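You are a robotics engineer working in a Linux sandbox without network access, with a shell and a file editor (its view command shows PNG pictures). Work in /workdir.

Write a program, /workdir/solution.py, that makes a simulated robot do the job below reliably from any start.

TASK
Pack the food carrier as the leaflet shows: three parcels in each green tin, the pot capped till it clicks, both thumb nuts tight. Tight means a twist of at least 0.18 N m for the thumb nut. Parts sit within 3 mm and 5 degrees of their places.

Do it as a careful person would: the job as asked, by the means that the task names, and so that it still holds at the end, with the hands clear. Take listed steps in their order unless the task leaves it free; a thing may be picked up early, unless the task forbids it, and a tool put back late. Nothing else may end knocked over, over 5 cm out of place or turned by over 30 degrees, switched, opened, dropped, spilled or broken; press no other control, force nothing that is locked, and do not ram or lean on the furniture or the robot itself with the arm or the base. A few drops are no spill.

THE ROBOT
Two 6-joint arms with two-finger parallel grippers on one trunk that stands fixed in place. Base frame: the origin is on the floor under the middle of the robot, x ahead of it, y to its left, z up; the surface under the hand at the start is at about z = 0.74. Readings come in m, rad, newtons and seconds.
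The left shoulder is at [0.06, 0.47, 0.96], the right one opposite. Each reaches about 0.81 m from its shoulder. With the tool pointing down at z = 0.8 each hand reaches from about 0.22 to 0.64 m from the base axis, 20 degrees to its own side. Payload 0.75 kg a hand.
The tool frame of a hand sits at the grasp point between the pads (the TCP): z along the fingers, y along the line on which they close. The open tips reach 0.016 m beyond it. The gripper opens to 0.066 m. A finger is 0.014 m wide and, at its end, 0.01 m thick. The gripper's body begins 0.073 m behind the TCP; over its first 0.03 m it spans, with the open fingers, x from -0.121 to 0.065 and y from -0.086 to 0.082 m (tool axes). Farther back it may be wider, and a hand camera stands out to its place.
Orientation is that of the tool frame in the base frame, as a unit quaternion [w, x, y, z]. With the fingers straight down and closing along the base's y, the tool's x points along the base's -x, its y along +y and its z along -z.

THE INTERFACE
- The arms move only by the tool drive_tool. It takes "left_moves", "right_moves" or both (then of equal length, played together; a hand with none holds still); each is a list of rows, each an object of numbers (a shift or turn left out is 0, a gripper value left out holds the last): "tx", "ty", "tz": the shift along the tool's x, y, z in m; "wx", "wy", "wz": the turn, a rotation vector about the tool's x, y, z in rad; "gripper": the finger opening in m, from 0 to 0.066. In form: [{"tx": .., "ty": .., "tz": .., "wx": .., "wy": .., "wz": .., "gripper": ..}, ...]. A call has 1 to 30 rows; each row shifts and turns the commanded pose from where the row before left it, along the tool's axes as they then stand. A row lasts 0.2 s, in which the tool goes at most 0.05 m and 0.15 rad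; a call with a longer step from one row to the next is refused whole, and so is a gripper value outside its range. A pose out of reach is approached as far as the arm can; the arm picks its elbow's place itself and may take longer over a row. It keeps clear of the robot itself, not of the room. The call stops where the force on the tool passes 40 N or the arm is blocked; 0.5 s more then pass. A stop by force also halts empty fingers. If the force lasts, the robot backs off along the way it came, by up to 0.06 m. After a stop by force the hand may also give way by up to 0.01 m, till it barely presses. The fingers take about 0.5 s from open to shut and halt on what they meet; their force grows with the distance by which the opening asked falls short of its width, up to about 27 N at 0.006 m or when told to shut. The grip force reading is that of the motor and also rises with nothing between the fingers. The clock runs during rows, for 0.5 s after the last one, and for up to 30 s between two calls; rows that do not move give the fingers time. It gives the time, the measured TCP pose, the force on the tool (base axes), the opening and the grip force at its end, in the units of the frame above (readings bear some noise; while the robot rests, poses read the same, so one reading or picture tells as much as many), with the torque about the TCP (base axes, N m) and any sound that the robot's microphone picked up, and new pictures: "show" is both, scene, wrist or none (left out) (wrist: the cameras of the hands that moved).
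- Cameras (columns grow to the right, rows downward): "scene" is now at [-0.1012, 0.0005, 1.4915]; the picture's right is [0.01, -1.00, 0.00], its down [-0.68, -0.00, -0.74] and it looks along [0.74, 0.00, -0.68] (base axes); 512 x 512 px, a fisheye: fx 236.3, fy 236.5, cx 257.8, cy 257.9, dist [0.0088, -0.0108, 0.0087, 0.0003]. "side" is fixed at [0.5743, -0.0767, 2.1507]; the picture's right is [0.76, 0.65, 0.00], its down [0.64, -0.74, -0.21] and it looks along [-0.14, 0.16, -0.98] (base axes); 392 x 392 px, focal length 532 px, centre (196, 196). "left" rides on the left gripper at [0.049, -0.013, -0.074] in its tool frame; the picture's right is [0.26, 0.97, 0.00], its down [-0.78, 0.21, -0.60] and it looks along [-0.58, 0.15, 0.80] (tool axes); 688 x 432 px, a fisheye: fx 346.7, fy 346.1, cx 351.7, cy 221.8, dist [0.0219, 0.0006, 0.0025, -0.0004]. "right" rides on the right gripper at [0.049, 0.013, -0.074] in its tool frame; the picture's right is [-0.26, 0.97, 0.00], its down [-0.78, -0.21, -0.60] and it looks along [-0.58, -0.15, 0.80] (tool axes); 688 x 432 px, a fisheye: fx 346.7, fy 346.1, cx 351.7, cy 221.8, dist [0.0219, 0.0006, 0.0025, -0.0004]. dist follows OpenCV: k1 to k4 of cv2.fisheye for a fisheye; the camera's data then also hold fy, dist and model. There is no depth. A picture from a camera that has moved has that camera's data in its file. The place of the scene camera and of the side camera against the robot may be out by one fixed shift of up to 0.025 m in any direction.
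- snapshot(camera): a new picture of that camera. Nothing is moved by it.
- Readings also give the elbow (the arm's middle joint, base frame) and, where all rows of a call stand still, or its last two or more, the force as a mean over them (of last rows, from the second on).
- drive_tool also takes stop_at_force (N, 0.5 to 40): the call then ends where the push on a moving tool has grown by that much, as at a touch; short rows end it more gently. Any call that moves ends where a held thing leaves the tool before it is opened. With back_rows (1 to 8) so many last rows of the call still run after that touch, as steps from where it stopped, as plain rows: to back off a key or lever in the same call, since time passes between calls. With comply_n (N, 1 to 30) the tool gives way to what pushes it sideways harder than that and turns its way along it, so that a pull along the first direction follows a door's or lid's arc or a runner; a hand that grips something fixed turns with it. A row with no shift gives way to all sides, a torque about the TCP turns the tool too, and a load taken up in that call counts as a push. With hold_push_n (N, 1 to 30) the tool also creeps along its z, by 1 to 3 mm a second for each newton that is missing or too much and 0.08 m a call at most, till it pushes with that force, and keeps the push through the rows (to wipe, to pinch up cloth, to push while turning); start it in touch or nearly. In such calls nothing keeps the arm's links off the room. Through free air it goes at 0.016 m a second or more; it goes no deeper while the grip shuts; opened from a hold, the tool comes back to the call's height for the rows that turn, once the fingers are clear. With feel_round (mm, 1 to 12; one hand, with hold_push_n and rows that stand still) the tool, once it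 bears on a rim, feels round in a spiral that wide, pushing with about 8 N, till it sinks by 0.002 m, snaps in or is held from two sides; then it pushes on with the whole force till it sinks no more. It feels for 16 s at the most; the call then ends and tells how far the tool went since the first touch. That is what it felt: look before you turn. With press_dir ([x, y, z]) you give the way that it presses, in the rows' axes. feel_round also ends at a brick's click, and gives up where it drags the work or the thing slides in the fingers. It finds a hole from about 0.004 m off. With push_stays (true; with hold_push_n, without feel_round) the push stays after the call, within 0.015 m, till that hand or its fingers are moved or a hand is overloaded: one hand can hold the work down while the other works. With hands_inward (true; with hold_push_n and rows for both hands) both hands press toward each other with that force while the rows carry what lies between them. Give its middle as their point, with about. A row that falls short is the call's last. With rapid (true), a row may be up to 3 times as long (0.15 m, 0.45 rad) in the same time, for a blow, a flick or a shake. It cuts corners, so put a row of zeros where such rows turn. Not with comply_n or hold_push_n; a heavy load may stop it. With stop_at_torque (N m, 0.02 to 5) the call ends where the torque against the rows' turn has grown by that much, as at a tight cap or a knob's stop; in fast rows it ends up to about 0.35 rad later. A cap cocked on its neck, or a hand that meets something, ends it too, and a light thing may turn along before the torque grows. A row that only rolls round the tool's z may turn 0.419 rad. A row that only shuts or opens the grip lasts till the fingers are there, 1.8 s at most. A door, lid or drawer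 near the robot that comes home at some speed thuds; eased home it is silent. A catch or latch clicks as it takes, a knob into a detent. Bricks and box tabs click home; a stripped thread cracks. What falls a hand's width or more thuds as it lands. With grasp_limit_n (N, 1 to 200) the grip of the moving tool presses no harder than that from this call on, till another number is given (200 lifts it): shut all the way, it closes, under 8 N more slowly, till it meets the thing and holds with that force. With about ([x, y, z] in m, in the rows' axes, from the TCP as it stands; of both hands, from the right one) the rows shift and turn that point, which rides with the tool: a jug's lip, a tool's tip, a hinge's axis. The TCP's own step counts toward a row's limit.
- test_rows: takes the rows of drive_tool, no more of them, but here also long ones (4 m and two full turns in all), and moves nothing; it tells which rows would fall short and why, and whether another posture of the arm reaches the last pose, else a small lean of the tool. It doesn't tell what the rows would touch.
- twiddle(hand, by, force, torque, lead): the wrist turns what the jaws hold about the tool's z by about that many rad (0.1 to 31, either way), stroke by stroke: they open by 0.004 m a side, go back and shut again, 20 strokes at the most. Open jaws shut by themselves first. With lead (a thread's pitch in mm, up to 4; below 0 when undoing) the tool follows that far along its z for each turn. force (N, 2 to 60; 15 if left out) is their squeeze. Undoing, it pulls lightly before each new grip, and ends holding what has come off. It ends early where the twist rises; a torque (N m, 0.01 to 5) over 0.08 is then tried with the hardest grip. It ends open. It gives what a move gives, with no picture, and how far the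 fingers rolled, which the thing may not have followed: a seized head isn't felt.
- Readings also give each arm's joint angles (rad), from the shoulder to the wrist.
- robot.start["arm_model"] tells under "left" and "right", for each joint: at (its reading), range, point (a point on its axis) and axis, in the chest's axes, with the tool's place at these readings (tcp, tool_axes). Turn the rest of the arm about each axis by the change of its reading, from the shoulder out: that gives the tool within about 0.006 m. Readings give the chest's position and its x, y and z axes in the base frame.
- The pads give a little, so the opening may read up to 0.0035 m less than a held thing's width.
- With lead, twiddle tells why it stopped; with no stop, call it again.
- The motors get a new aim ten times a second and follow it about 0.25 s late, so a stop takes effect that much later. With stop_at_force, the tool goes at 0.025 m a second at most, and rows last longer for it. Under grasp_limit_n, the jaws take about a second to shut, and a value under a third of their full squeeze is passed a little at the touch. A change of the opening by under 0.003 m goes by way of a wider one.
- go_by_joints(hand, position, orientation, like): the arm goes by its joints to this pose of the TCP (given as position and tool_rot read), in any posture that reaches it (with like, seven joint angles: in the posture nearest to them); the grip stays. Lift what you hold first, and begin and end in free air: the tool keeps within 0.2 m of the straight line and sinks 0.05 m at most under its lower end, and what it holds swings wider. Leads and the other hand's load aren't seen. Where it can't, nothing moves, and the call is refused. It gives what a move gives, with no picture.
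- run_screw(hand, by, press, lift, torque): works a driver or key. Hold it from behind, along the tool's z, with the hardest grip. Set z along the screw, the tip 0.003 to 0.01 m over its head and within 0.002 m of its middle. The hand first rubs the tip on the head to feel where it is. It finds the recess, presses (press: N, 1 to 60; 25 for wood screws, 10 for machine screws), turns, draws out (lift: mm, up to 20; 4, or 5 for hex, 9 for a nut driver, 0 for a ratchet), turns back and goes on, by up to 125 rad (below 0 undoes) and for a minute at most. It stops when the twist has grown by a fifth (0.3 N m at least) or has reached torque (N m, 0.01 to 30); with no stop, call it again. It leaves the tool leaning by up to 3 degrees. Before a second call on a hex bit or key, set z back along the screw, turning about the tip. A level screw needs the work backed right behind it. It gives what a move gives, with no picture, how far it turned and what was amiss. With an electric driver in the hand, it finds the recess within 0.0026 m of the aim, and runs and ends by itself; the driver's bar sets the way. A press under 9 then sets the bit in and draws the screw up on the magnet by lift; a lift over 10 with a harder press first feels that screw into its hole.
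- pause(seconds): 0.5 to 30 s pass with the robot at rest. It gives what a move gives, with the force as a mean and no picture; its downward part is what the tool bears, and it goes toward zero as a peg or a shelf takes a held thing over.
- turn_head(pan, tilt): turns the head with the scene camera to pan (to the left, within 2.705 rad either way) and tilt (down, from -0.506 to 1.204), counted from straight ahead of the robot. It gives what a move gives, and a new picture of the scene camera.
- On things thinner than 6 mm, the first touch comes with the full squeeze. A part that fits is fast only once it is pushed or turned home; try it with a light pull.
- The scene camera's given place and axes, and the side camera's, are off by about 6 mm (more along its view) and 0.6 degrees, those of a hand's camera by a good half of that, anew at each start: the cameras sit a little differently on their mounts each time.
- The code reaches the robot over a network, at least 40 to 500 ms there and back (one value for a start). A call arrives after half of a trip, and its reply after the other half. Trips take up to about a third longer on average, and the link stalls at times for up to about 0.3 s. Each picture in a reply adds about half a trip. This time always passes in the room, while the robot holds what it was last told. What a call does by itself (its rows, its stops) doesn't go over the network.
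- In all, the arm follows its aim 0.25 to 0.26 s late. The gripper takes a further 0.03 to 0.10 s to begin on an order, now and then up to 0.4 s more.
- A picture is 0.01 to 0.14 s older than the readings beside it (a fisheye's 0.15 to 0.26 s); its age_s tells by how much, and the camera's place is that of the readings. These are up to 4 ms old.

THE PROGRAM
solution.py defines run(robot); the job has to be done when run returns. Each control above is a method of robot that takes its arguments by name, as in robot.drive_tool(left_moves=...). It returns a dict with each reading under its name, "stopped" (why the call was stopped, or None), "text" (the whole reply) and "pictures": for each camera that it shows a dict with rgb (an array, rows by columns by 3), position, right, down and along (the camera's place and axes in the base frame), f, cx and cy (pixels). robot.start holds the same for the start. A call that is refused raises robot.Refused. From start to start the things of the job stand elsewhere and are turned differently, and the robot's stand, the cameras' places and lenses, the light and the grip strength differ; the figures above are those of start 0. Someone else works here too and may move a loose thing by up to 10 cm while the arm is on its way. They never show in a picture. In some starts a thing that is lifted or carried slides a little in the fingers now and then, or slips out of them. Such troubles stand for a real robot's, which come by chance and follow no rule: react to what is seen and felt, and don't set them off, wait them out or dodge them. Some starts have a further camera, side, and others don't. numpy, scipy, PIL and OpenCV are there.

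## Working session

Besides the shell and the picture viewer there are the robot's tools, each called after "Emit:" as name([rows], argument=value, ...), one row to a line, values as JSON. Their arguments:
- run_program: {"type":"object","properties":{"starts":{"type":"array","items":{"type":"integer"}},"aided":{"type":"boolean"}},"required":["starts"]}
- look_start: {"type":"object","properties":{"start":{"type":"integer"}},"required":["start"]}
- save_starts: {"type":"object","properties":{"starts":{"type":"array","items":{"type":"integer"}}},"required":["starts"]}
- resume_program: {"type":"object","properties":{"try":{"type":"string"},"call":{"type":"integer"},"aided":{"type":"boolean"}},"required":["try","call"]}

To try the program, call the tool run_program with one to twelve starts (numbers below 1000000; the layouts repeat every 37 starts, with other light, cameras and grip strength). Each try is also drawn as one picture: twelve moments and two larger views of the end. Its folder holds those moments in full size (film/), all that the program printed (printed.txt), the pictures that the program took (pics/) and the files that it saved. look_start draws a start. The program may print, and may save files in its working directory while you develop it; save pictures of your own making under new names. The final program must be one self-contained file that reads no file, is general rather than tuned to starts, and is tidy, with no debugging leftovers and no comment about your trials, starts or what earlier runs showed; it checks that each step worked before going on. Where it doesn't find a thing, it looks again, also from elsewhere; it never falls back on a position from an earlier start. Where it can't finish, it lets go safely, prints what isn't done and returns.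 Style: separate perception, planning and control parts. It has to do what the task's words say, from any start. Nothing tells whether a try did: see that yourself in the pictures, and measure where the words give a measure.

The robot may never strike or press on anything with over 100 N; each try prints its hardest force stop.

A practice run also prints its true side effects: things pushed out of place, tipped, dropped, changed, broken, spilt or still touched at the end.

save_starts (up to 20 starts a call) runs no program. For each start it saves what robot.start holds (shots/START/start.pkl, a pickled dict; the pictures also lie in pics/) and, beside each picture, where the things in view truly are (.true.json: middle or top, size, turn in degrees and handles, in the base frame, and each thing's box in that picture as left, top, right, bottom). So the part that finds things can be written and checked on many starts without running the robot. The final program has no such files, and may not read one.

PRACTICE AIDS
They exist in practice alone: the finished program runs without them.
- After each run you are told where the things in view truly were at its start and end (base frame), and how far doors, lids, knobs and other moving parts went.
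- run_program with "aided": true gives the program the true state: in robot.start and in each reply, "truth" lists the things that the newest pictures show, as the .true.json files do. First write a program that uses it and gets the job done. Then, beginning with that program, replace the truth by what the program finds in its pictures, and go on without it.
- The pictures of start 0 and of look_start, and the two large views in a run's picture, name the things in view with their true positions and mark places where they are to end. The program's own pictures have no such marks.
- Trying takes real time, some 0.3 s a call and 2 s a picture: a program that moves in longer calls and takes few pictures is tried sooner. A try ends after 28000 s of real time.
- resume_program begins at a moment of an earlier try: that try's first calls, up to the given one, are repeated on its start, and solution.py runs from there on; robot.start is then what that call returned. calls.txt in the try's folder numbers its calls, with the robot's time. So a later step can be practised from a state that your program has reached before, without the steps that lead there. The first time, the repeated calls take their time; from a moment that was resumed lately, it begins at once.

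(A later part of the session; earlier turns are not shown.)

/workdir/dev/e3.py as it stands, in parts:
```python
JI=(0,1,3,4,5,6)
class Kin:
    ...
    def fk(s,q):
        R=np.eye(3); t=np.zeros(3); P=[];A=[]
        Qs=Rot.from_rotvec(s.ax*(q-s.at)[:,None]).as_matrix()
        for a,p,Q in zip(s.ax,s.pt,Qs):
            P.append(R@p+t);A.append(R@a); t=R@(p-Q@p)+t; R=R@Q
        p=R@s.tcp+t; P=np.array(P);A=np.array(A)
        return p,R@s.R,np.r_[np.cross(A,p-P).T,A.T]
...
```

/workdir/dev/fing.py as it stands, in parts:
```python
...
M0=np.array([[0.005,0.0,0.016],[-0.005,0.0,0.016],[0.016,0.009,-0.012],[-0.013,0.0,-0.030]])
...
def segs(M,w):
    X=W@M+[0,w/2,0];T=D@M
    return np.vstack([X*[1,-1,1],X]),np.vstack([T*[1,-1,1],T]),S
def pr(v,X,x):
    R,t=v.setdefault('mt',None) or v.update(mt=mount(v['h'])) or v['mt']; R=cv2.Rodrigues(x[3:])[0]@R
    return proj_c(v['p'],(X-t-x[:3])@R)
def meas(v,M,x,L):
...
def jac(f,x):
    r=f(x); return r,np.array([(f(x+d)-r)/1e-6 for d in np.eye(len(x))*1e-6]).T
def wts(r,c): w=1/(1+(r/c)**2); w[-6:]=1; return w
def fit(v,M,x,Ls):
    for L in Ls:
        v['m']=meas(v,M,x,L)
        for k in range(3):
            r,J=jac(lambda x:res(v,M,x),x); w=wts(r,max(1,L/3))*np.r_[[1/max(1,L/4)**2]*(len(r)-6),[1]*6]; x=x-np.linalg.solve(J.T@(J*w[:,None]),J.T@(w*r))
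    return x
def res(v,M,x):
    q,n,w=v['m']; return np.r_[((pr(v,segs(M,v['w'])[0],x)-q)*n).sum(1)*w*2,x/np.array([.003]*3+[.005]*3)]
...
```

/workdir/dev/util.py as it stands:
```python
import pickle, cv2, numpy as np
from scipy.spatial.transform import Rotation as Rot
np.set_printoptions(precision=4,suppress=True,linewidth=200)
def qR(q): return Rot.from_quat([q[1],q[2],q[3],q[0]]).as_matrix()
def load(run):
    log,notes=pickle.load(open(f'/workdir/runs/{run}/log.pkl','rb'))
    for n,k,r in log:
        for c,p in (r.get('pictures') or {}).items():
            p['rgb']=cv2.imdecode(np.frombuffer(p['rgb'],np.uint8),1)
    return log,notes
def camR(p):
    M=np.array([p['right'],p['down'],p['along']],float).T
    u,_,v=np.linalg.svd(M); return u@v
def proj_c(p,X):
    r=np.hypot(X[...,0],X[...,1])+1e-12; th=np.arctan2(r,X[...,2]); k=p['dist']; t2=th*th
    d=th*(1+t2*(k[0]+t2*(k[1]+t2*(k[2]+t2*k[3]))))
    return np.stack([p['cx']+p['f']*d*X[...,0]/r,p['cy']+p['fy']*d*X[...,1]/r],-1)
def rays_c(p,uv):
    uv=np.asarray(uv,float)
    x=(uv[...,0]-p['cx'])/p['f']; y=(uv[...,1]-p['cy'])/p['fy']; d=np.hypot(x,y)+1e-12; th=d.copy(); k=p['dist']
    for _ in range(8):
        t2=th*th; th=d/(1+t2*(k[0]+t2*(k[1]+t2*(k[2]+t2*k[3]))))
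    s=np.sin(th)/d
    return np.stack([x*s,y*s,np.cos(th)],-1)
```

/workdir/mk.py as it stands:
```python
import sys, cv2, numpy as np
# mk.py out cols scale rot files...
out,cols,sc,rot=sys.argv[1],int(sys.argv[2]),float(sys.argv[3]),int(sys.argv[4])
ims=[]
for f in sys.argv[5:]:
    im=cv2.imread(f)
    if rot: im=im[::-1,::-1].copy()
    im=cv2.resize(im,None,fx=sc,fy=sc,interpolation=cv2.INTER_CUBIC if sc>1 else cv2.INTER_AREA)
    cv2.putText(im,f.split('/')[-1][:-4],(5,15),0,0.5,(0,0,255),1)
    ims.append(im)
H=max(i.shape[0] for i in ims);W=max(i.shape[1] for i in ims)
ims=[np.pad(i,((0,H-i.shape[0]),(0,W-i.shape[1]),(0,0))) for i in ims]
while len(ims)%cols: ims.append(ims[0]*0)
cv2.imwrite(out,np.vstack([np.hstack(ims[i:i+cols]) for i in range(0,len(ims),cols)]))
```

```bash
cd /workdir; P=runs/003_start0/pics; python3 mk.py v/m1.png 2 1.0 1 $P/002_left.png $P/003_left.png $P/005_left.png $P/006_left.png $P/007_left.png $P/009_left.png; python3 mk.py v/m2.png 2 1.0 1 $P/011_left.png $P/012_left.png $P/016_right.png $P/017_right.png $P/019_right.png $P/020_right.png
```

```text
(no output)
```

View /workdir/v/m1.png

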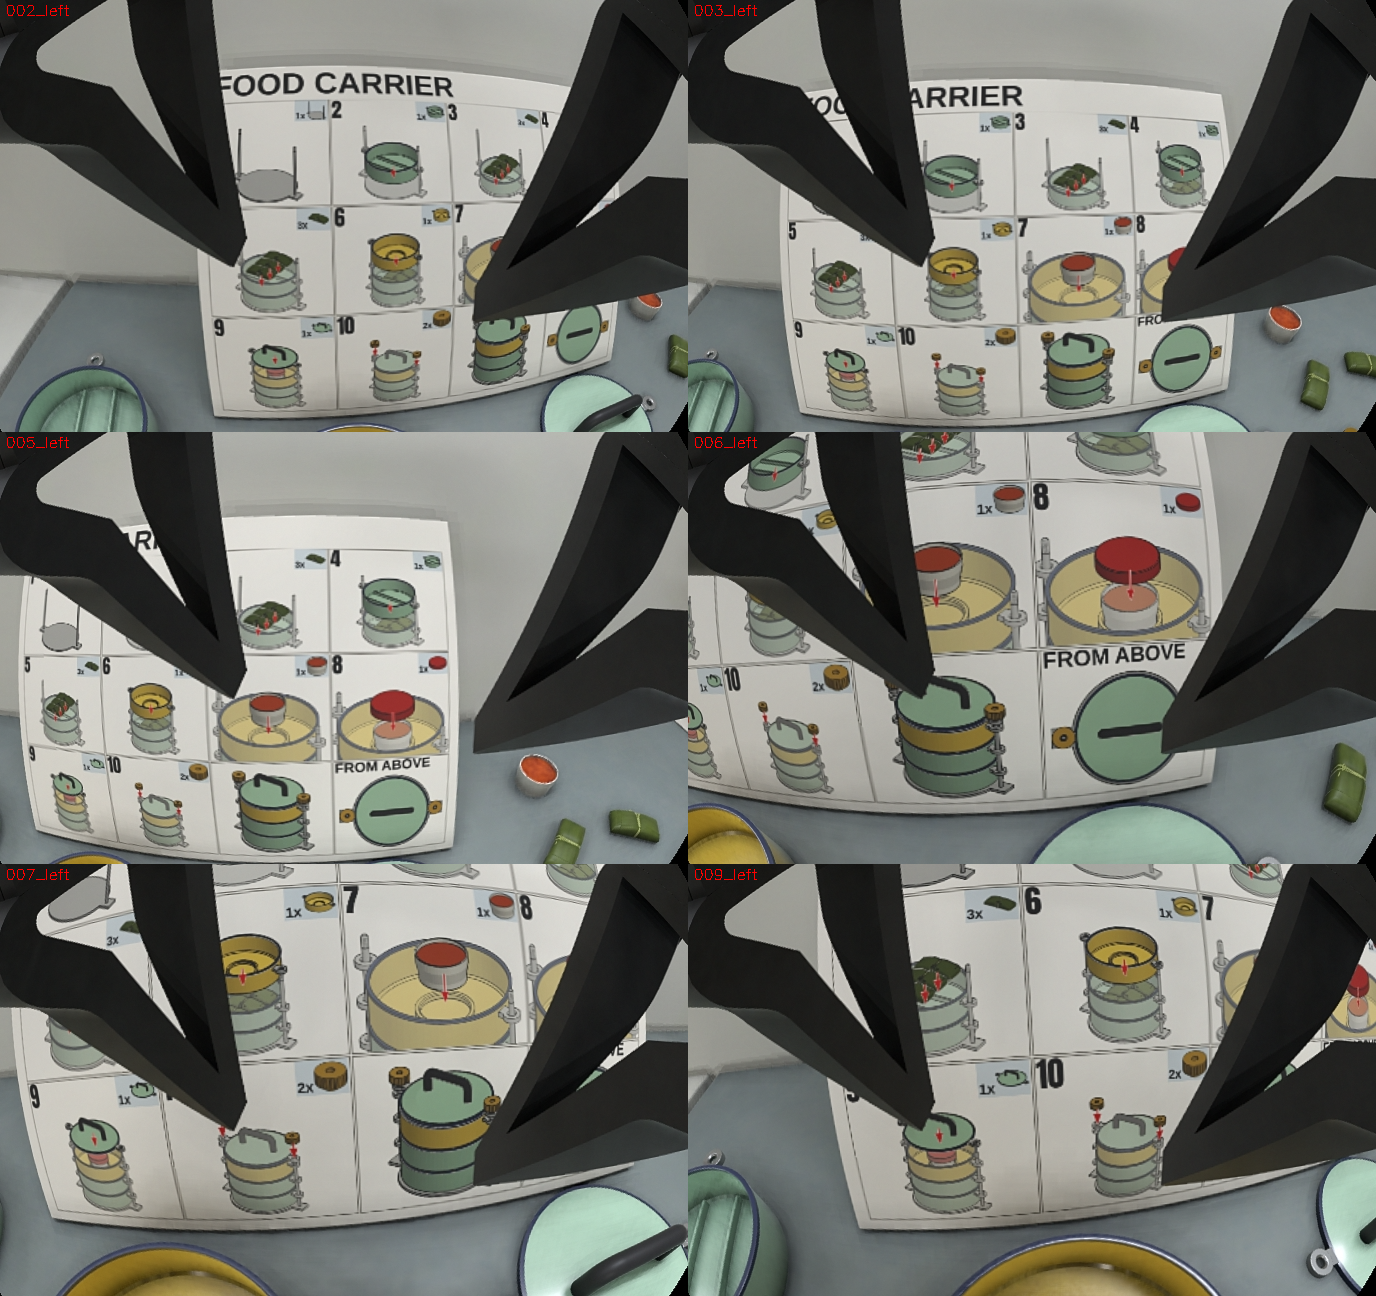

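View /workdir/v/m2.png

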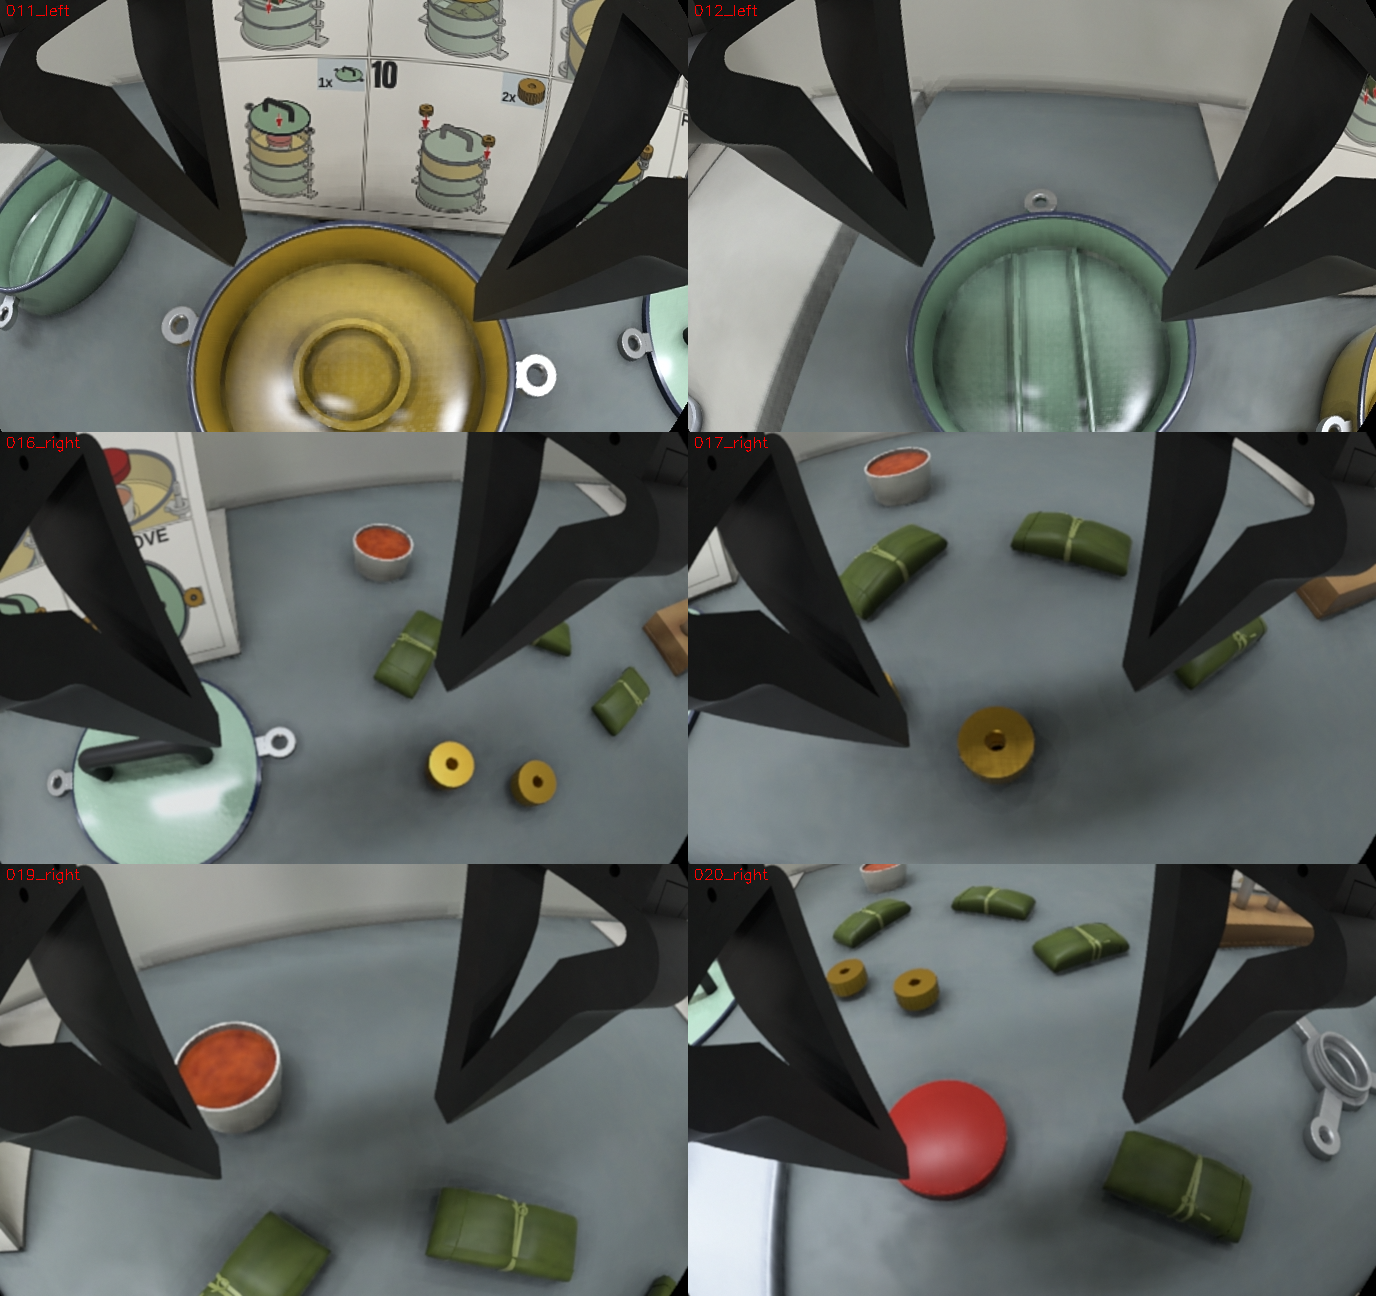

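```bash
cd /workdir; cat > /tmp/a.py <<'E'
import sys; sys.path.insert(0,'/workdir/dev')
from util import *
log,notes=load('005_start0')
ims=[]
for i in (-5,-3,-2,-1):
    r=log[i][2]; p=r['pictures']['left']; print(r['left_grip_width'])
    im=(255*(p['rgb'][...,::-1]/255.)**0.6).astype(np.uint8); ims.append(im)
cv2.imwrite('v/a.png',np.vstack([np.hstack(ims[:2]),np.hstack(ims[2:])]))
ims=[]
for i in range(len(log)-16,len(log)):
    n,k,r=log[i]
    if n=='snapshot' and k['camera']=='right': ims.append((255*(r['pictures']['right']['rgb'][::-1,::-1,::-1]/255.)**0.6).astype(np.uint8)); print(i)
ims=ims[-4:]
cv2.imwrite('v/b.png',np.vstack([np.hstack(ims[:2]),np.hstack(ims[2:])]))
E
python3 /tmp/a.py
```

```text
0.0
0.01
0.0249
0.0483
44
46
48
50
53
```

View /workdir/v/a.png

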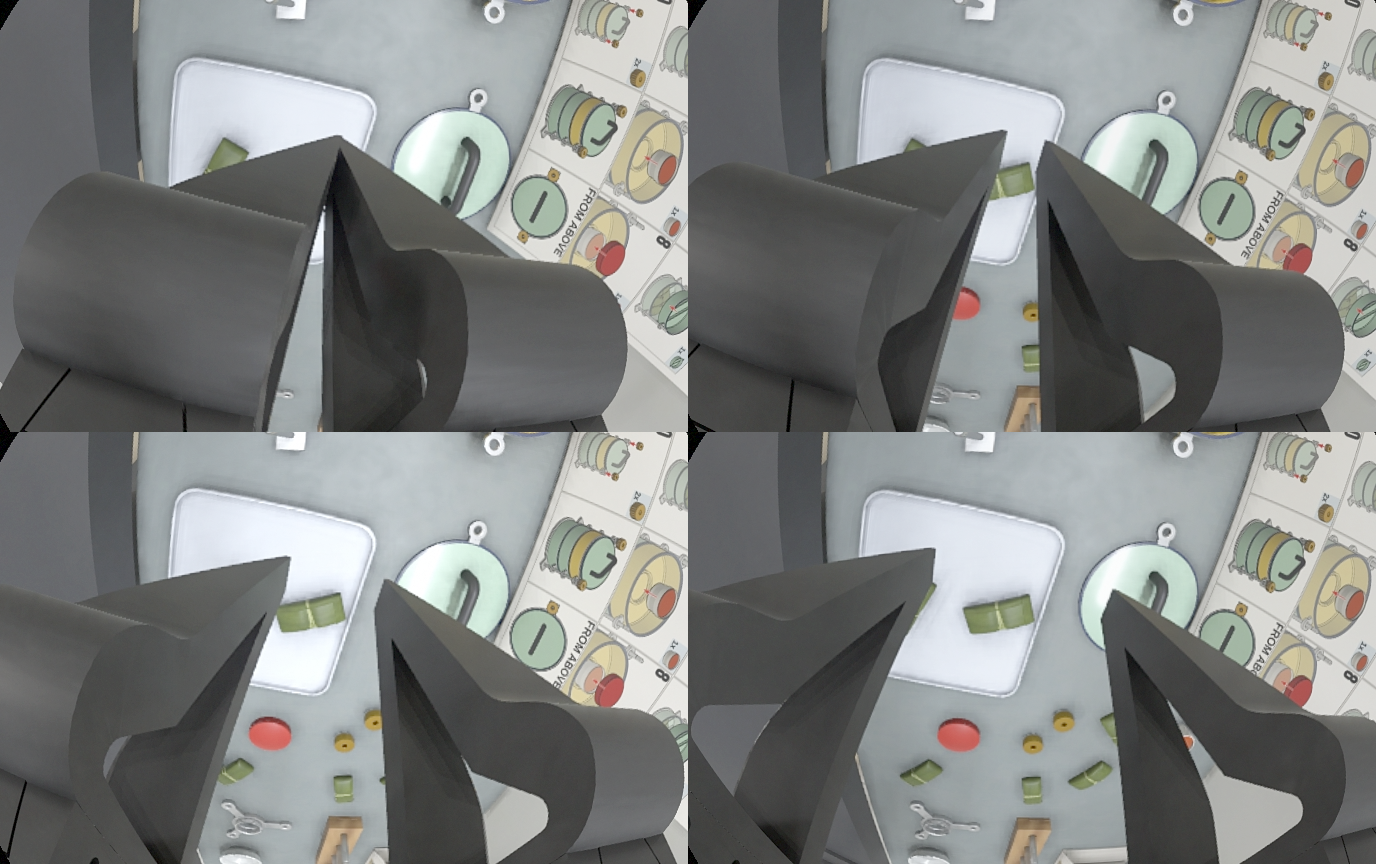

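View /workdir/v/b.png

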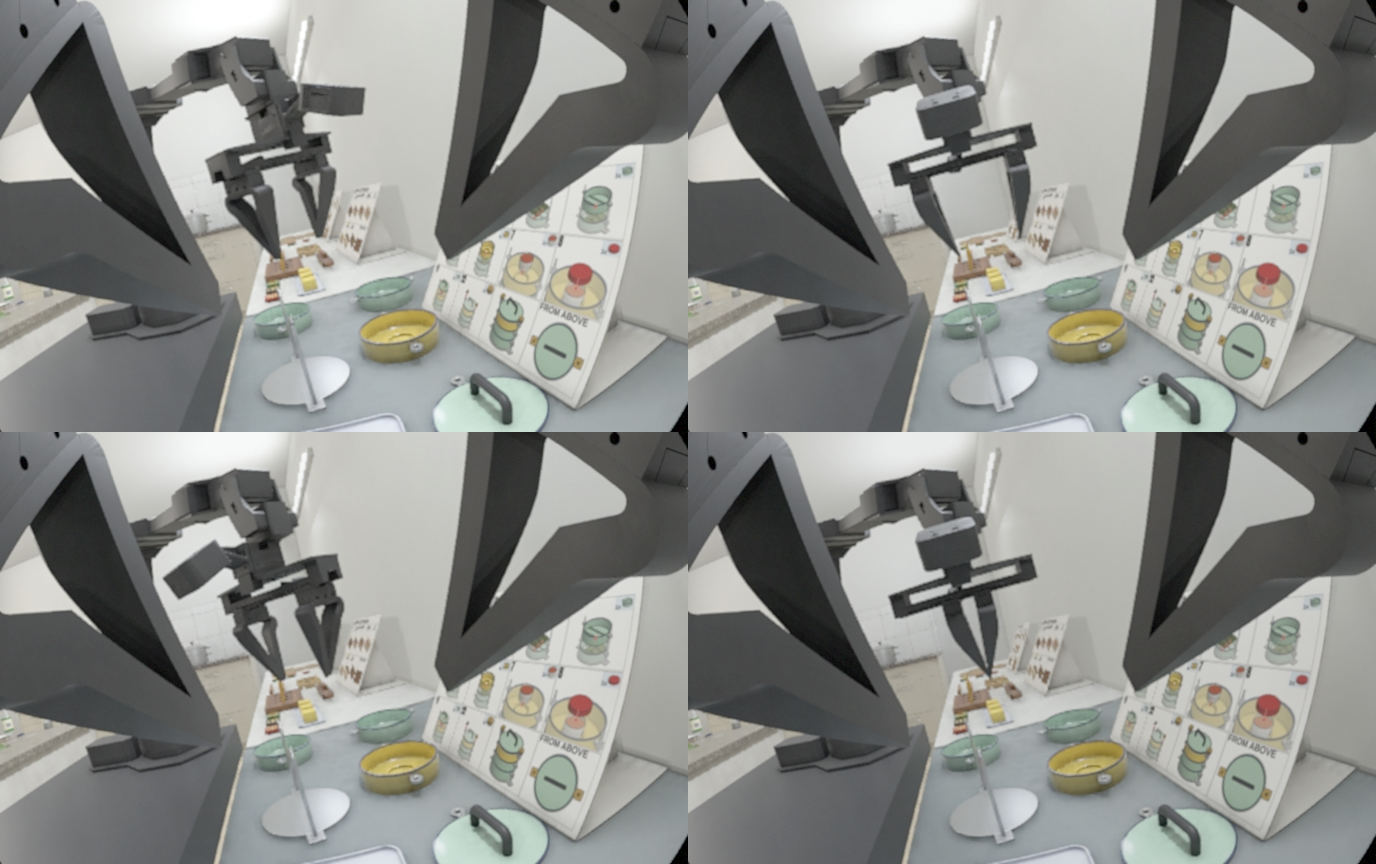

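```bash
cd /workdir; cat > dev/fing2.py <<'E'
import sys; sys.path.insert(0,'/workdir/dev')
from fing import *
log,notes=load('005_start0')
G=[]
vs=[]
for i in (-3,-2,-1,2,10,13):
    r=log[i][2]; p=r['pictures']['left']; vs.append(dict(h='left',p=p,w=r['left_grip_width'],g=p['rgb'].max(2).astype(float)))
G.append(vs)
for s in range(1,40):
    st=pickle.load(open(f'shots/{s}/start.pkl','rb'))
    for h in ('left','right'): G.append([dict(h=h,p=st['pictures'][h],w=st[h+'_grip_width'],g=st['pictures'][h]['rgb'].max(2).astype(float))])
M=np.load('dev/finger.npy')
xs=[fit(g[-1],M,np.zeros(6),(40,30,20,10,4)) for g in G]
def gres(g,M,x): return np.r_[np.concatenate([res(v,M,x)[:-6]*(3 if len(g)>1 else 1) for v in g]),x/np.array([.003]*3+[.005]*3)]
for it in range(14):
    L=30 if it<3 else 10 if it<6 else 4
    for g,x in zip(G,xs):
        for v in g: v['m']=meas(v,M,x,L if len(g)>1 else 5)
    for k in range(2):
        pw=np.array([3,3,3,3,3,3,3,3,3000,3,3,3000.])**2
        H=np.diag(pw);gg=pw*(M-M0).ravel();keep=[]
        for g,x in zip(G,xs):
            r,J=jac(lambda z:gres(g,z[:12].reshape(4,3),z[12:]),np.r_[M.ravel(),x]); w=wts(r,(L*2 if it<6 else 3) if len(g)>1 else 1)
            A=J.T@(J*w[:,None]);b=J.T@(w*r); Ai=np.linalg.inv(A[12:,12:]); K=A[:12,12:]@Ai; H+=A[:12,:12]-K@A[12:,:12]; gg+=b[:12]-K@b[12:]; keep.append((Ai,A[12:,:12],b[12:]))
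        d=-np.linalg.solve(H,gg); M=M+d.reshape(4,3)
        xs=[x-Ai@(b+B@d) for x,(Ai,B,b) in zip(xs,keep)]
    print(it,(M*1e3).ravel().round(1),(xs[0]*1e3).round(1),[round(np.median(np.abs(res(v,M,xs[0])))/2,2) for v in G[0]])
xs=np.array(xs); print('mean',xs[1::2].mean(0)*1e3,xs[2::2].mean(0)*1e3,'sd',xs.std(0)*1e3)
print(np.median([np.median(np.abs(res(g[0],M,x)))/2 for g,x in zip(G,xs)]))
np.save('dev/finger2.npy',M)
ims=[]
for v in G[0][:4]:
    im=cv2.resize((255*(v['p']['rgb'][...,::-1]/255.)**0.6).astype(np.uint8),None,fx=2,fy=2)
    for u in pr(v,segs(M,v['w'])[0],xs[0]): cv2.circle(im,tuple(int(a) for a in u*2+.5),2,(0,0,255),-1)
    ims.append(im[150:650,200:1200])
cv2.imwrite('v/a.png',cv2.resize(np.vstack([np.hstack(ims[:2]),np.hstack(ims[2:])]),None,fx=.7,fy=.7))
E
python3 dev/fing2.py
```

```text
0 [  9.    0.   17.4  -1.1  -0.1  16.9  14.7  13.9 -12.2 -18.6   4.7 -31.4] [ -6.    6.4   8.1 -15.6   2.5   2.6] [np.float64(0.25), np.float64(0.15), np.float64(0.48), np.float64(0.28), np.float64(0.25), np.float64(0.31)]
1 [  8.9   0.1  15.9  -1.3  -0.1  15.3  13.9  14.1 -12.  -18.    4.6 -29.9] [ -6.    6.2   6.4 -17.2   0.6   2.8] [np.float64(0.29), np.float64(0.2), np.float64(0.58), np.float64(0.25), np.float64(0.24), np.float64(0.3)]
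2 [  8.9   0.1  16.   -1.2  -0.1  15.3  13.8  14.4 -12.  -18.1   4.6 -30. ] [ -5.9   6.1   6.6 -18.1  -1.1   1.9] [np.float64(0.3), np.float64(0.18), np.float64(0.54), np.float64(0.19), np.float64(0.19), np.float64(0.29)]
3 [  8.9   0.1  15.9  -1.2  -0.2  15.   13.9  14.2 -12.  -17.7   4.4 -29.9] [ -6.    6.3   6.5 -17.1   0.2   2.9] [np.float64(0.3), np.float64(0.19), np.float64(0.53), np.float64(0.17), np.float64(0.18), np.float64(0.26)]
4 [  8.9   0.1  16.   -1.1  -0.2  15.   13.9  14.2 -12.  -18.    4.6 -30. ] [ -5.9   6.3   6.6 -16.6  -0.1   3.3] [np.float64(0.29), np.float64(0.19), np.float64(0.5), np.float64(0.18), np.float64(0.18), np.float64(0.24)]
5 [  8.9   0.1  15.9  -1.2  -0.2  15.   13.8  14.2 -12.  -17.7   4.4 -29.9] [ -6.    6.3   6.5 -17.    0.3   2.9] [np.float64(0.31), np.float64(0.21), np.float64(0.5), np.float64(0.17), np.float64(0.16), np.float64(0.26)]
6 [  8.9   0.1  15.9  -1.2  -0.1  15.2  13.9  14.2 -12.  -17.7   4.4 -30. ] [ -6.    6.4   6.6 -16.3   0.2   3.8] [np.float64(0.3), np.float64(0.2), np.float64(0.53), np.float64(0.15), np.float64(0.15), np.float64(0.17)]
7 [  8.9   0.1  15.9  -1.2  -0.1  15.2  13.9  14.1 -12.  -17.7   4.4 -30. ] [ -6.    6.4   6.6 -16.3   0.4   3.8] [np.float64(0.29), np.float64(0.21), np.float64(0.55), np.float64(0.16), np.float64(0.15), np.float64(0.16)]
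8 [  8.9   0.1  15.9  -1.2  -0.1  15.2  13.9  14.1 -12.  -17.7   4.4 -30. ] [ -6.    6.4   6.6 -16.3   0.5   3.9] [np.float64(0.29), np.float64(0.2), np.float64(0.55), np.float64(0.16), np.float64(0.15), np.float64(0.16)]
9 [  8.9   0.1  15.9  -1.2  -0.1  15.2  13.9  14.1 -12.  -17.7   4.4 -30. ] [ -6.    6.4   6.6 -16.2   0.5   3.9] [np.float64(0.29), np.float64(0.21), np.float64(0.56), np.float64(0.16), np.float64(0.15), np.float64(0.16)]
10 [  8.9   0.1  15.9  -1.2  -0.1  15.2  13.9  14.1 -12.  -17.7   4.4 -30. ] [ -6.    6.4   6.6 -16.2   0.5   3.9] [np.float64(0.29), np.float64(0.21), np.float64(0.56), np.float64(0.16), np.float64(0.15), np.float64(0.16)]
11 [  8.9   0.1  15.9  -1.2  -0.1  15.2  13.9  14.1 -12.  -17.7   4.4 -30. ] [ -6.    6.4   6.6 -16.2   0.5   3.9] [np.float64(0.29), np.float64(0.21), np.float64(0.56), np.float64(0.16), np.float64(0.15), np.float64(0.16)]
12 [  8.9   0.1  15.9  -1.2  -0.1  15.2  13.9  14.1 -12.  -17.7   4.4 -30. ] [ -6.    6.4   6.6 -16.2   0.5   3.9] [np.float64(0.29), np.float64(0.21), np.float64(0.56), np.float64(0.16), np.float64(0.15), np.float64(0.16)]
13 [  8.9   0.1  15.9  -1.2  -0.1  15.2  13.9  14.1 -12.  -17.7   4.4 -30. ] [ -6.    6.4   6.6 -16.2   0.5   3.9] [np.float64(0.29), np.float64(0.21), np.float64(0.56), np.float64(0.16), np.float64(0.15), np.float64(0.16)]
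mean [ 0.4745  0.0615  0.1692 -3.8054  0.2095 -0.8419] [-0.3206  0.3567 -0.3805  1.4934 -0.2294  1.5205] sd [2.7105 2.293  3.6502 4.2819 2.0051 3.2845]
0.12842016032780257
```

View /workdir/v/a.png

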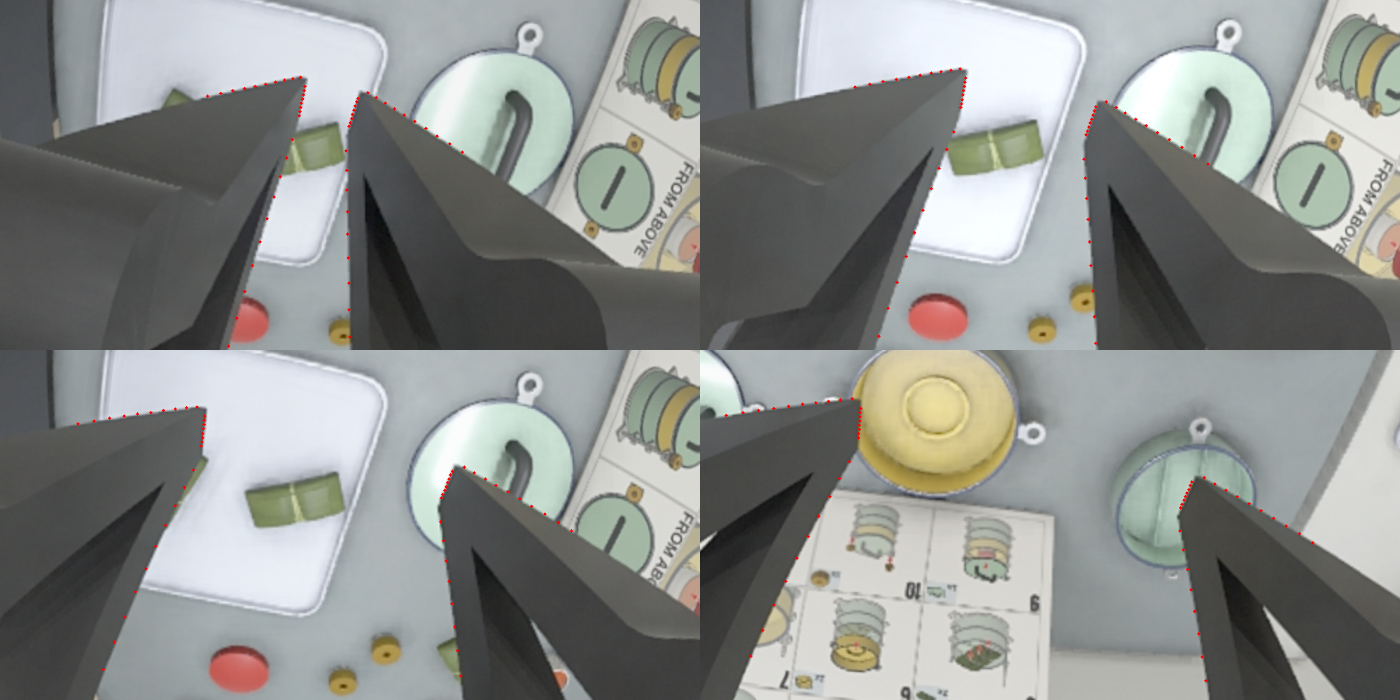

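```bash
cd /workdir; cat dev/e4.py; cat runs/007_start1/printed.txt | cut -c1-200 | head -90
```

```text
import time
def run(robot):
    robot=Logged(robot)
    try: body(robot)
    finally: robot.dump()
def body(robot):
    print('wall',time.time()%10000)
    np.set_printoptions(precision=1,suppress=True,linewidth=220,formatter={'float':lambda v:f'{v:6.1f}'})
    L=Arm(robot,'left'); R=Arm(robot,'right')
    R.go([0.3,-0.4,1.0],down(0))
    P=np.array([0.30,0.28,0.97])
    r=robot.go_by_joints(hand='left',position=list(P),orientation=Rq(down(0)),like=L.last['left_joint angles']); L.last=r; L.p=P.copy(); L.R=down(0)
    def do(tag,pts,**kw):
        rows=[]
        for p in pts: rows+=L.rows(P+np.array(p)*1e-3,L.R)
        L.last=robot.drive_tool(left_moves=rows,**kw)
        p,Rm=L.meas()
        print(f'{tag:8s}','pos',(p-P)*1e3,'err',(p-L.p)*1e3,'rerr',Rot.from_matrix(Rm@L.R.T).as_rotvec()*1e3,L.last['left_force'],L.last['time_s'],L.last['stopped'])
    for k in range(3): do('zero',[(0,0,0)])
    do('zero10',[(0,0,0)]*10)
    for k in range(6): do('updown',[(0,0,20),(0,0,20),(0,0,10),(0,0,0)])
    for k in range(5): do('updslow',[(0,0,20),(0,0,16),(0,0,12),(0,0,8),(0,0,4),(0,0,2),(0,0,1),(0,0,0),(0,0,0),(0,0,0)])
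    for k in range(8): do('down2',[(0,0,-2*(k+1))])
    for k in range(8): do('down.2',[(0,0,-16-.2*(k+1))])
    for k in range(10): do('x.5',[(0.5*(k+1),0,-17.6)])
    for k in range(5): do('sof',[(0,0,0),(0,0,-20)],stop_at_force=30)
    print('wall',time.time()%10000)
wall 9944.118605136871
right cmd [   0.3   -0.4    1.0] err mm [   3.2    3.6    0.3] deg [   0.7    0.3    0.0] F [9.2, 3.3, 1.6] w 0.066 stop None t 2.9
zero     pos [   0.1    1.3   -0.6] err [   0.1    1.3   -0.6] rerr [   4.0    6.0   -2.0] [1.3, -0.9, 4.7] 5.3 None
zero     pos [  -0.1    1.3   -0.9] err [  -0.1    1.3   -0.9] rerr [   4.0    6.0   -2.0] [0.7, -0.5, 4.2] 6.2 None
zero     pos [  -0.2    1.3   -1.1] err [  -0.2    1.3   -1.1] rerr [   6.0    8.0   -2.0] [1.2, 0.9, 4.3] 7.2 None
zero10   pos [  -0.4    1.5   -1.5] err [  -0.4    1.5   -1.5] rerr [   6.0    8.0   -2.0] [0.8, -0.3, 3.2] 9.9 None
updown   pos [  -0.2    0.9    0.1] err [  -0.2    0.9    0.1] rerr [   6.0    8.0    0.0] [2.2, -1.7, 4.8] 11.4 None
updown   pos [   0.2    0.7    0.7] err [   0.2    0.7    0.7] rerr [   4.0    6.0    0.0] [1.2, -1.1, 4.4] 13.0 None
updown   pos [   0.9   -0.1    0.4] err [   0.9   -0.1    0.4] rerr [   4.0    6.0    0.0] [0.4, -0.7, 5.4] 14.5 None
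updown   pos [   0.7    0.0   -0.6] err [   0.7    0.0   -0.6] rerr [   4.0    6.0    0.0] [0.9, -1.0, 5.6] 16.1 None
updown   pos [  -0.6    1.1   -1.1] err [  -0.6    1.1   -1.1] rerr [   6.0    6.0   -2.0] [1.9, -2.8, 3.9] 17.6 None
updown   pos [   0.8    1.0   -0.1] err [   0.8    1.0   -0.1] rerr [   4.0    6.0    0.0] [1.7, -1.4, 4.7] 19.2 None
updslow  pos [  -0.1    0.6   -0.5] err [  -0.1    0.6   -0.5] rerr [   4.0    6.0   -2.0] [3.1, -1.0, 4.6] 21.9 None
updslow  pos [   0.2   -0.1   -0.8] err [   0.2   -0.1   -0.8] rerr [   4.0    6.0   -2.0] [1.3, -0.9, 5.1] 24.7 None
updslow  pos [  -0.6   -0.1   -1.5] err [  -0.6   -0.1   -1.5] rerr [   4.0    8.0   -2.0] [1.4, -1.6, 2.5] 27.4 None
updslow  pos [  -1.1    0.3   -2.0] err [  -1.1    0.3   -2.0] rerr [   8.0    8.0   -2.0] [3.8, -2.3, 4.0] 30.2 None
updslow  pos [  -1.0    0.2   -1.6] err [  -1.0    0.2   -1.6] rerr [   6.0    8.0   -2.0] [2.8, -1.7, 3.7] 32.9 None
down2    pos [  -0.8    0.0   -2.0] err [  -0.8    0.0    0.0] rerr [   6.0    6.0   -2.0] [2.2, -3.1, 5.3] 33.9 None
down2    pos [  -0.8    0.4   -4.1] err [  -0.8    0.4   -0.1] rerr [   4.0    6.0   -2.0] [2.0, -0.9, 4.7] 34.9 None
down2    pos [  -0.8    0.2   -6.5] err [  -0.8    0.2   -0.5] rerr [   4.0    6.0   -2.0] [1.4, -0.8, 4.7] 35.8 None
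down2    pos [  -0.4    0.0   -8.8] err [  -0.4    0.0   -0.8] rerr [   4.0    6.0    0.0] [0.9, -0.5, 5.0] 36.8 None
down2    pos [  -0.4    0.1  -10.8] err [  -0.4    0.1   -0.8] rerr [   4.0    6.0    0.0] [0.3, -1.4, 5.1] 37.7 None
down2    pos [  -0.4   -0.1  -12.1] err [  -0.4   -0.1   -0.1] rerr [   4.0    6.0    0.0] [0.6, -1.1, 5.8] 38.7 None
down2    pos [  -0.2   -0.1  -13.5] err [  -0.2   -0.1    0.5] rerr [   4.0    6.0    0.0] [0.1, 0.0, 4.3] 39.6 None
down2    pos [   0.2   -0.5  -16.6] err [   0.2   -0.5   -0.6] rerr [   4.0    6.0    0.0] [1.3, -1.6, 5.3] 40.5 None
down.2   pos [  -0.2   -0.2  -17.1] err [  -0.2   -0.2   -0.9] rerr [   4.0    6.0    0.0] [1.1, -0.8, 4.9] 41.5 None
down.2   pos [  -0.5    0.4  -18.3] err [  -0.5    0.4   -1.9] rerr [   4.0    6.0    0.0] [2.0, -1.3, 4.7] 42.5 None
down.2   pos [  -0.6    0.5  -18.4] err [  -0.6    0.5   -1.8] rerr [   4.0    6.0    0.0] [0.5, -1.7, 3.9] 43.4 None
down.2   pos [  -0.7    0.5  -18.6] err [  -0.7    0.5   -1.8] rerr [   6.0    6.0    0.0] [-1.3, 1.8, 1.6] 44.4 None
down.2   pos [  -0.8    0.6  -18.7] err [  -0.8    0.6   -1.7] rerr [   6.0    6.0    0.0] [-0.4, 0.4, 1.1] 45.4 None
down.2   pos [  -0.8    0.6  -18.8] err [  -0.8    0.6   -1.6] rerr [   6.0    6.0    0.0] [-0.3, 0.2, 2.1] 46.4 None
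down.2   pos [  -1.0    0.5  -19.0] err [  -1.0    0.5   -1.6] rerr [   6.0    8.0    0.0] [-0.8, 0.3, 2.4] 47.3 None
down.2   pos [  -1.0    0.6  -19.1] err [  -1.0    0.6   -1.5] rerr [   6.0    8.0    0.0] [0.2, 0.1, 3.2] 48.2 None
x.5      pos [  -1.1    0.6  -19.2] err [  -1.6    0.6   -1.6] rerr [   6.0    8.0    0.0] [0.2, 0.5, 3.7] 49.2 None
x.5      pos [  -0.9    0.3  -19.8] err [  -1.9    0.3   -2.2] rerr [   6.0    8.0    0.0] [0.2, 1.4, 4.1] 50.2 None
x.5      pos [  -0.9    0.2  -20.8] err [  -2.4    0.2   -3.2] rerr [   6.0   10.0    0.0] [-4.5, 2.4, 2.0] 51.1 None
x.5      pos [  -0.8    0.2  -20.8] err [  -2.8    0.2   -3.2] rerr [   6.0   10.0    0.0] [-2.7, 1.6, 1.3] 52.0 None
x.5      pos [  -0.8    0.3  -21.3] err [  -3.3    0.3   -3.7] rerr [   8.0   12.0    0.0] [-4.8, 3.3, 1.1] 53.0 None
x.5      pos [  -0.7    0.2  -21.2] err [  -3.7    0.2   -3.6] rerr [   8.0   12.0    0.0] [-4.5, 4.1, -0.2] 53.9 None
x.5      pos [  -0.5    0.4  -21.8] err [  -4.0    0.4   -4.2] rerr [   8.0   14.0   -2.0] [-5.3, 5.1, -1.5] 54.9 None
x.5      pos [   0.4    0.9  -21.8] err [  -3.6    0.9   -4.2] rerr [   8.0   14.0    0.0] [-4.2, 3.6, -0.5] 55.9 None
x.5      pos [   0.7    1.1  -22.0] err [  -3.8    1.1   -4.4] rerr [   8.0   14.0    0.0] [-6.7, 4.2, -3.2] 56.8 None
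x.5      pos [   1.2    1.2  -22.8] err [  -3.8    1.2   -5.2] rerr [  10.0   16.0    0.0] [-7.4, 5.8, -1.5] 57.8 None
sof      pos [  -0.4   -1.0  -18.8] err [  -0.4   -1.0    1.2] rerr [   4.0    4.0   -2.0] [0.9, -0.8, 4.9] 60.1 None
sof      pos [   1.2   -1.1  -19.2] err [   1.2   -1.1    0.8] rerr [   4.0    4.0   -2.0] [-0.3, -1.0, 5.1] 62.5 None
sof      pos [   0.7    0.4  -18.4] err [   0.7    0.4    1.6] rerr [   4.0    4.0   -2.0] [1.3, -0.4, 5.2] 64.8 None
sof      pos [  -0.7    1.3  -20.5] err [  -0.7    1.3   -0.5] rerr [   4.0    4.0    0.0] [1.3, -0.6, 5.4] 67.2 None
sof      pos [  -0.9    0.4  -20.8] err [  -0.9    0.4   -0.8] rerr [   4.0    4.0   -2.0] [0.9, -0.5, 5.1] 69.6 None
wall 9995.8469684124
```

```bash
cd /workdir; cat > /tmp/a.py <<'E'
import sys; sys.path.insert(0,'/workdir/dev')
from util import *
exec(open('dev/e3.py').read())
log,notes=load('005_start0')
st=log[0][2]
print(st['arm_model']['left'])
p=st['pictures']['left']; print({k:v for k,v in p.items() if k!='rgb'})
for h in ('left','right'):
    K=Kin(st['arm_model'][h]); E=[];C=[]
    for n,k,r in log:
        if h+'_position' not in r: continue
        pp,R,J=K.fk(np.array(r[h+'_joint angles'])[list(JI)])
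        E.append(np.r_[(pp-r[h+'_position'])*1e3,Rot.from_matrix(R@qR(r[h+'_tool_rot']).T).as_rotvec()*1e3])
        if h in (r.get('pictures') or {}):
            p=r['pictures'][h]; C.append(np.r_[R.T@(p['position']-pp)*1e3,Rot.from_matrix(R.T@camR(p)).as_rotvec()*1e3])
    E=np.array(E); print(E.mean(0),E.std(0)); C=np.array(C); print(C.mean(0),C.std(0))
print(log[5][2]['text'])
E
python3 /tmp/a.py
```

```text
{'at': [0.2597, 0.13945, 0.0, 1.44635, -0.00122, 1.57097, 0.25552], 'range': [[-3.05433, 3.05433], [-1.81514, 1.22173], [0.0, 0.0], [0.03491, 3.10669], [-3.05433, 3.05433], [-1.8326, 2.19911], [-3.05433, 3.05433]], 'point': [[0.06, 0.47, -0.0481], [0.06, 0.47, 0.0], [0.06, 0.47, 0.0], [0.1573, 0.4442, 0.2888], [0.3506, 0.3928, 0.2858], [0.4472, 0.3671, 0.2843], [0.4457, 0.3677, 0.1796]], 'axis': [[0.0, 0.0, -1.0], [0.2568, 0.9665, 0.0], [0.0, 0.0, 0.0], [0.2568, 0.9665, 0.0], [-0.9664, 0.2567, 0.0149], [0.2568, 0.9665, 0.0013], [0.0142, -0.0051, 0.9999]], 'slides': [False, False, False, False, False, False, False], 'tcp': [0.4444, 0.3682, 0.0846], 'tool_axes': [[-0.9999, 0.0033, 0.0134], [0.0034, 1.0, 0.0051], [-0.0134, 0.0051, -0.9999]]}
{'position': array([0.3982, 0.3546, 1.1199]), 'right': array([-0.2523,  0.9677,  0.0094]), 'down': array([0.785 , 0.1991, 0.5867]), 'along': array([ 0.5658,  0.1554, -0.8098]), 'f': 346.7, 'cx': 351.7, 'cy': 221.8, 'fy': 346.1, 'dist': array([ 0.0219,  0.0006,  0.0025, -0.0004]), 'model': 'fisheye', 'age_s': 0.186}
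[ 0.0111  0.0444 -0.0194  0.3112 -0.5499 -0.2919] [0.2131 0.2322 0.2458 1.1218 1.1437 0.943 ]
[  47.5875  -12.7985  -74.7438 -543.377  -417.628  1264.6597] [0.4473 0.7356 0.2961 0.9826 1.2187 0.7348]
[-0.1145  0.0607 -0.0521  0.117  -0.1637  0.0793] [0.1957 0.2768 0.2981 0.8024 0.8845 1.0651]
[  47.5868   12.6709  -74.4372 -448.5568 -581.6252 1759.9899] [0.2306 0.4968 0.3369 1.1833 0.8916 0.8343]
time_s: 11.2
left_position: [0.3018, 0.0517, 0.9969]
left_tool_rot: [0.001, 0.34, 0.94, 0.006]
left_force: [-6.1, 9.5, -3.7]
left_mean force: [-5.63, 10.26, -4.19]
left_wrist_torque: [-0.24, -0.19, 0.03]
left_grip_width: 0.0658
left_finger_force: 0.1
left_joint angles: [1.052, 0.452, 0.0, 1.143, -0.01, 1.553, 0.356]
left_elbow: [0.1514, 0.3077, 1.202]
right_position: [0.2996, -0.4003, 1.0004]
right_tool_rot: [-0.002, 0.001, 1.0, 0.004]
right_force: [6.2, 3.1, 2.0]
right_mean force: [6.06, 2.25, 1.89]
right_wrist_torque: [-0.18, 0.23, -0.01]
right_grip_width: 0.066
right_finger_force: 0.0
right_joint angles: [0.276, -0.339, 0.0, 2.121, 0.01, 1.363, 0.276]
right_elbow: [0.0182, -0.4829, 1.2625]
left joints allow a turn about the tool's z of: [3.316, -2.618]
chest position: [0.0001, 0.0, 0.9599]
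chest axes: [[1.0, 0.0, 0.0], [0.0, 1.0, 0.0], [0.0, 0.0, 1.0]]
head pan, tilt: [0.005, 0.745]
```

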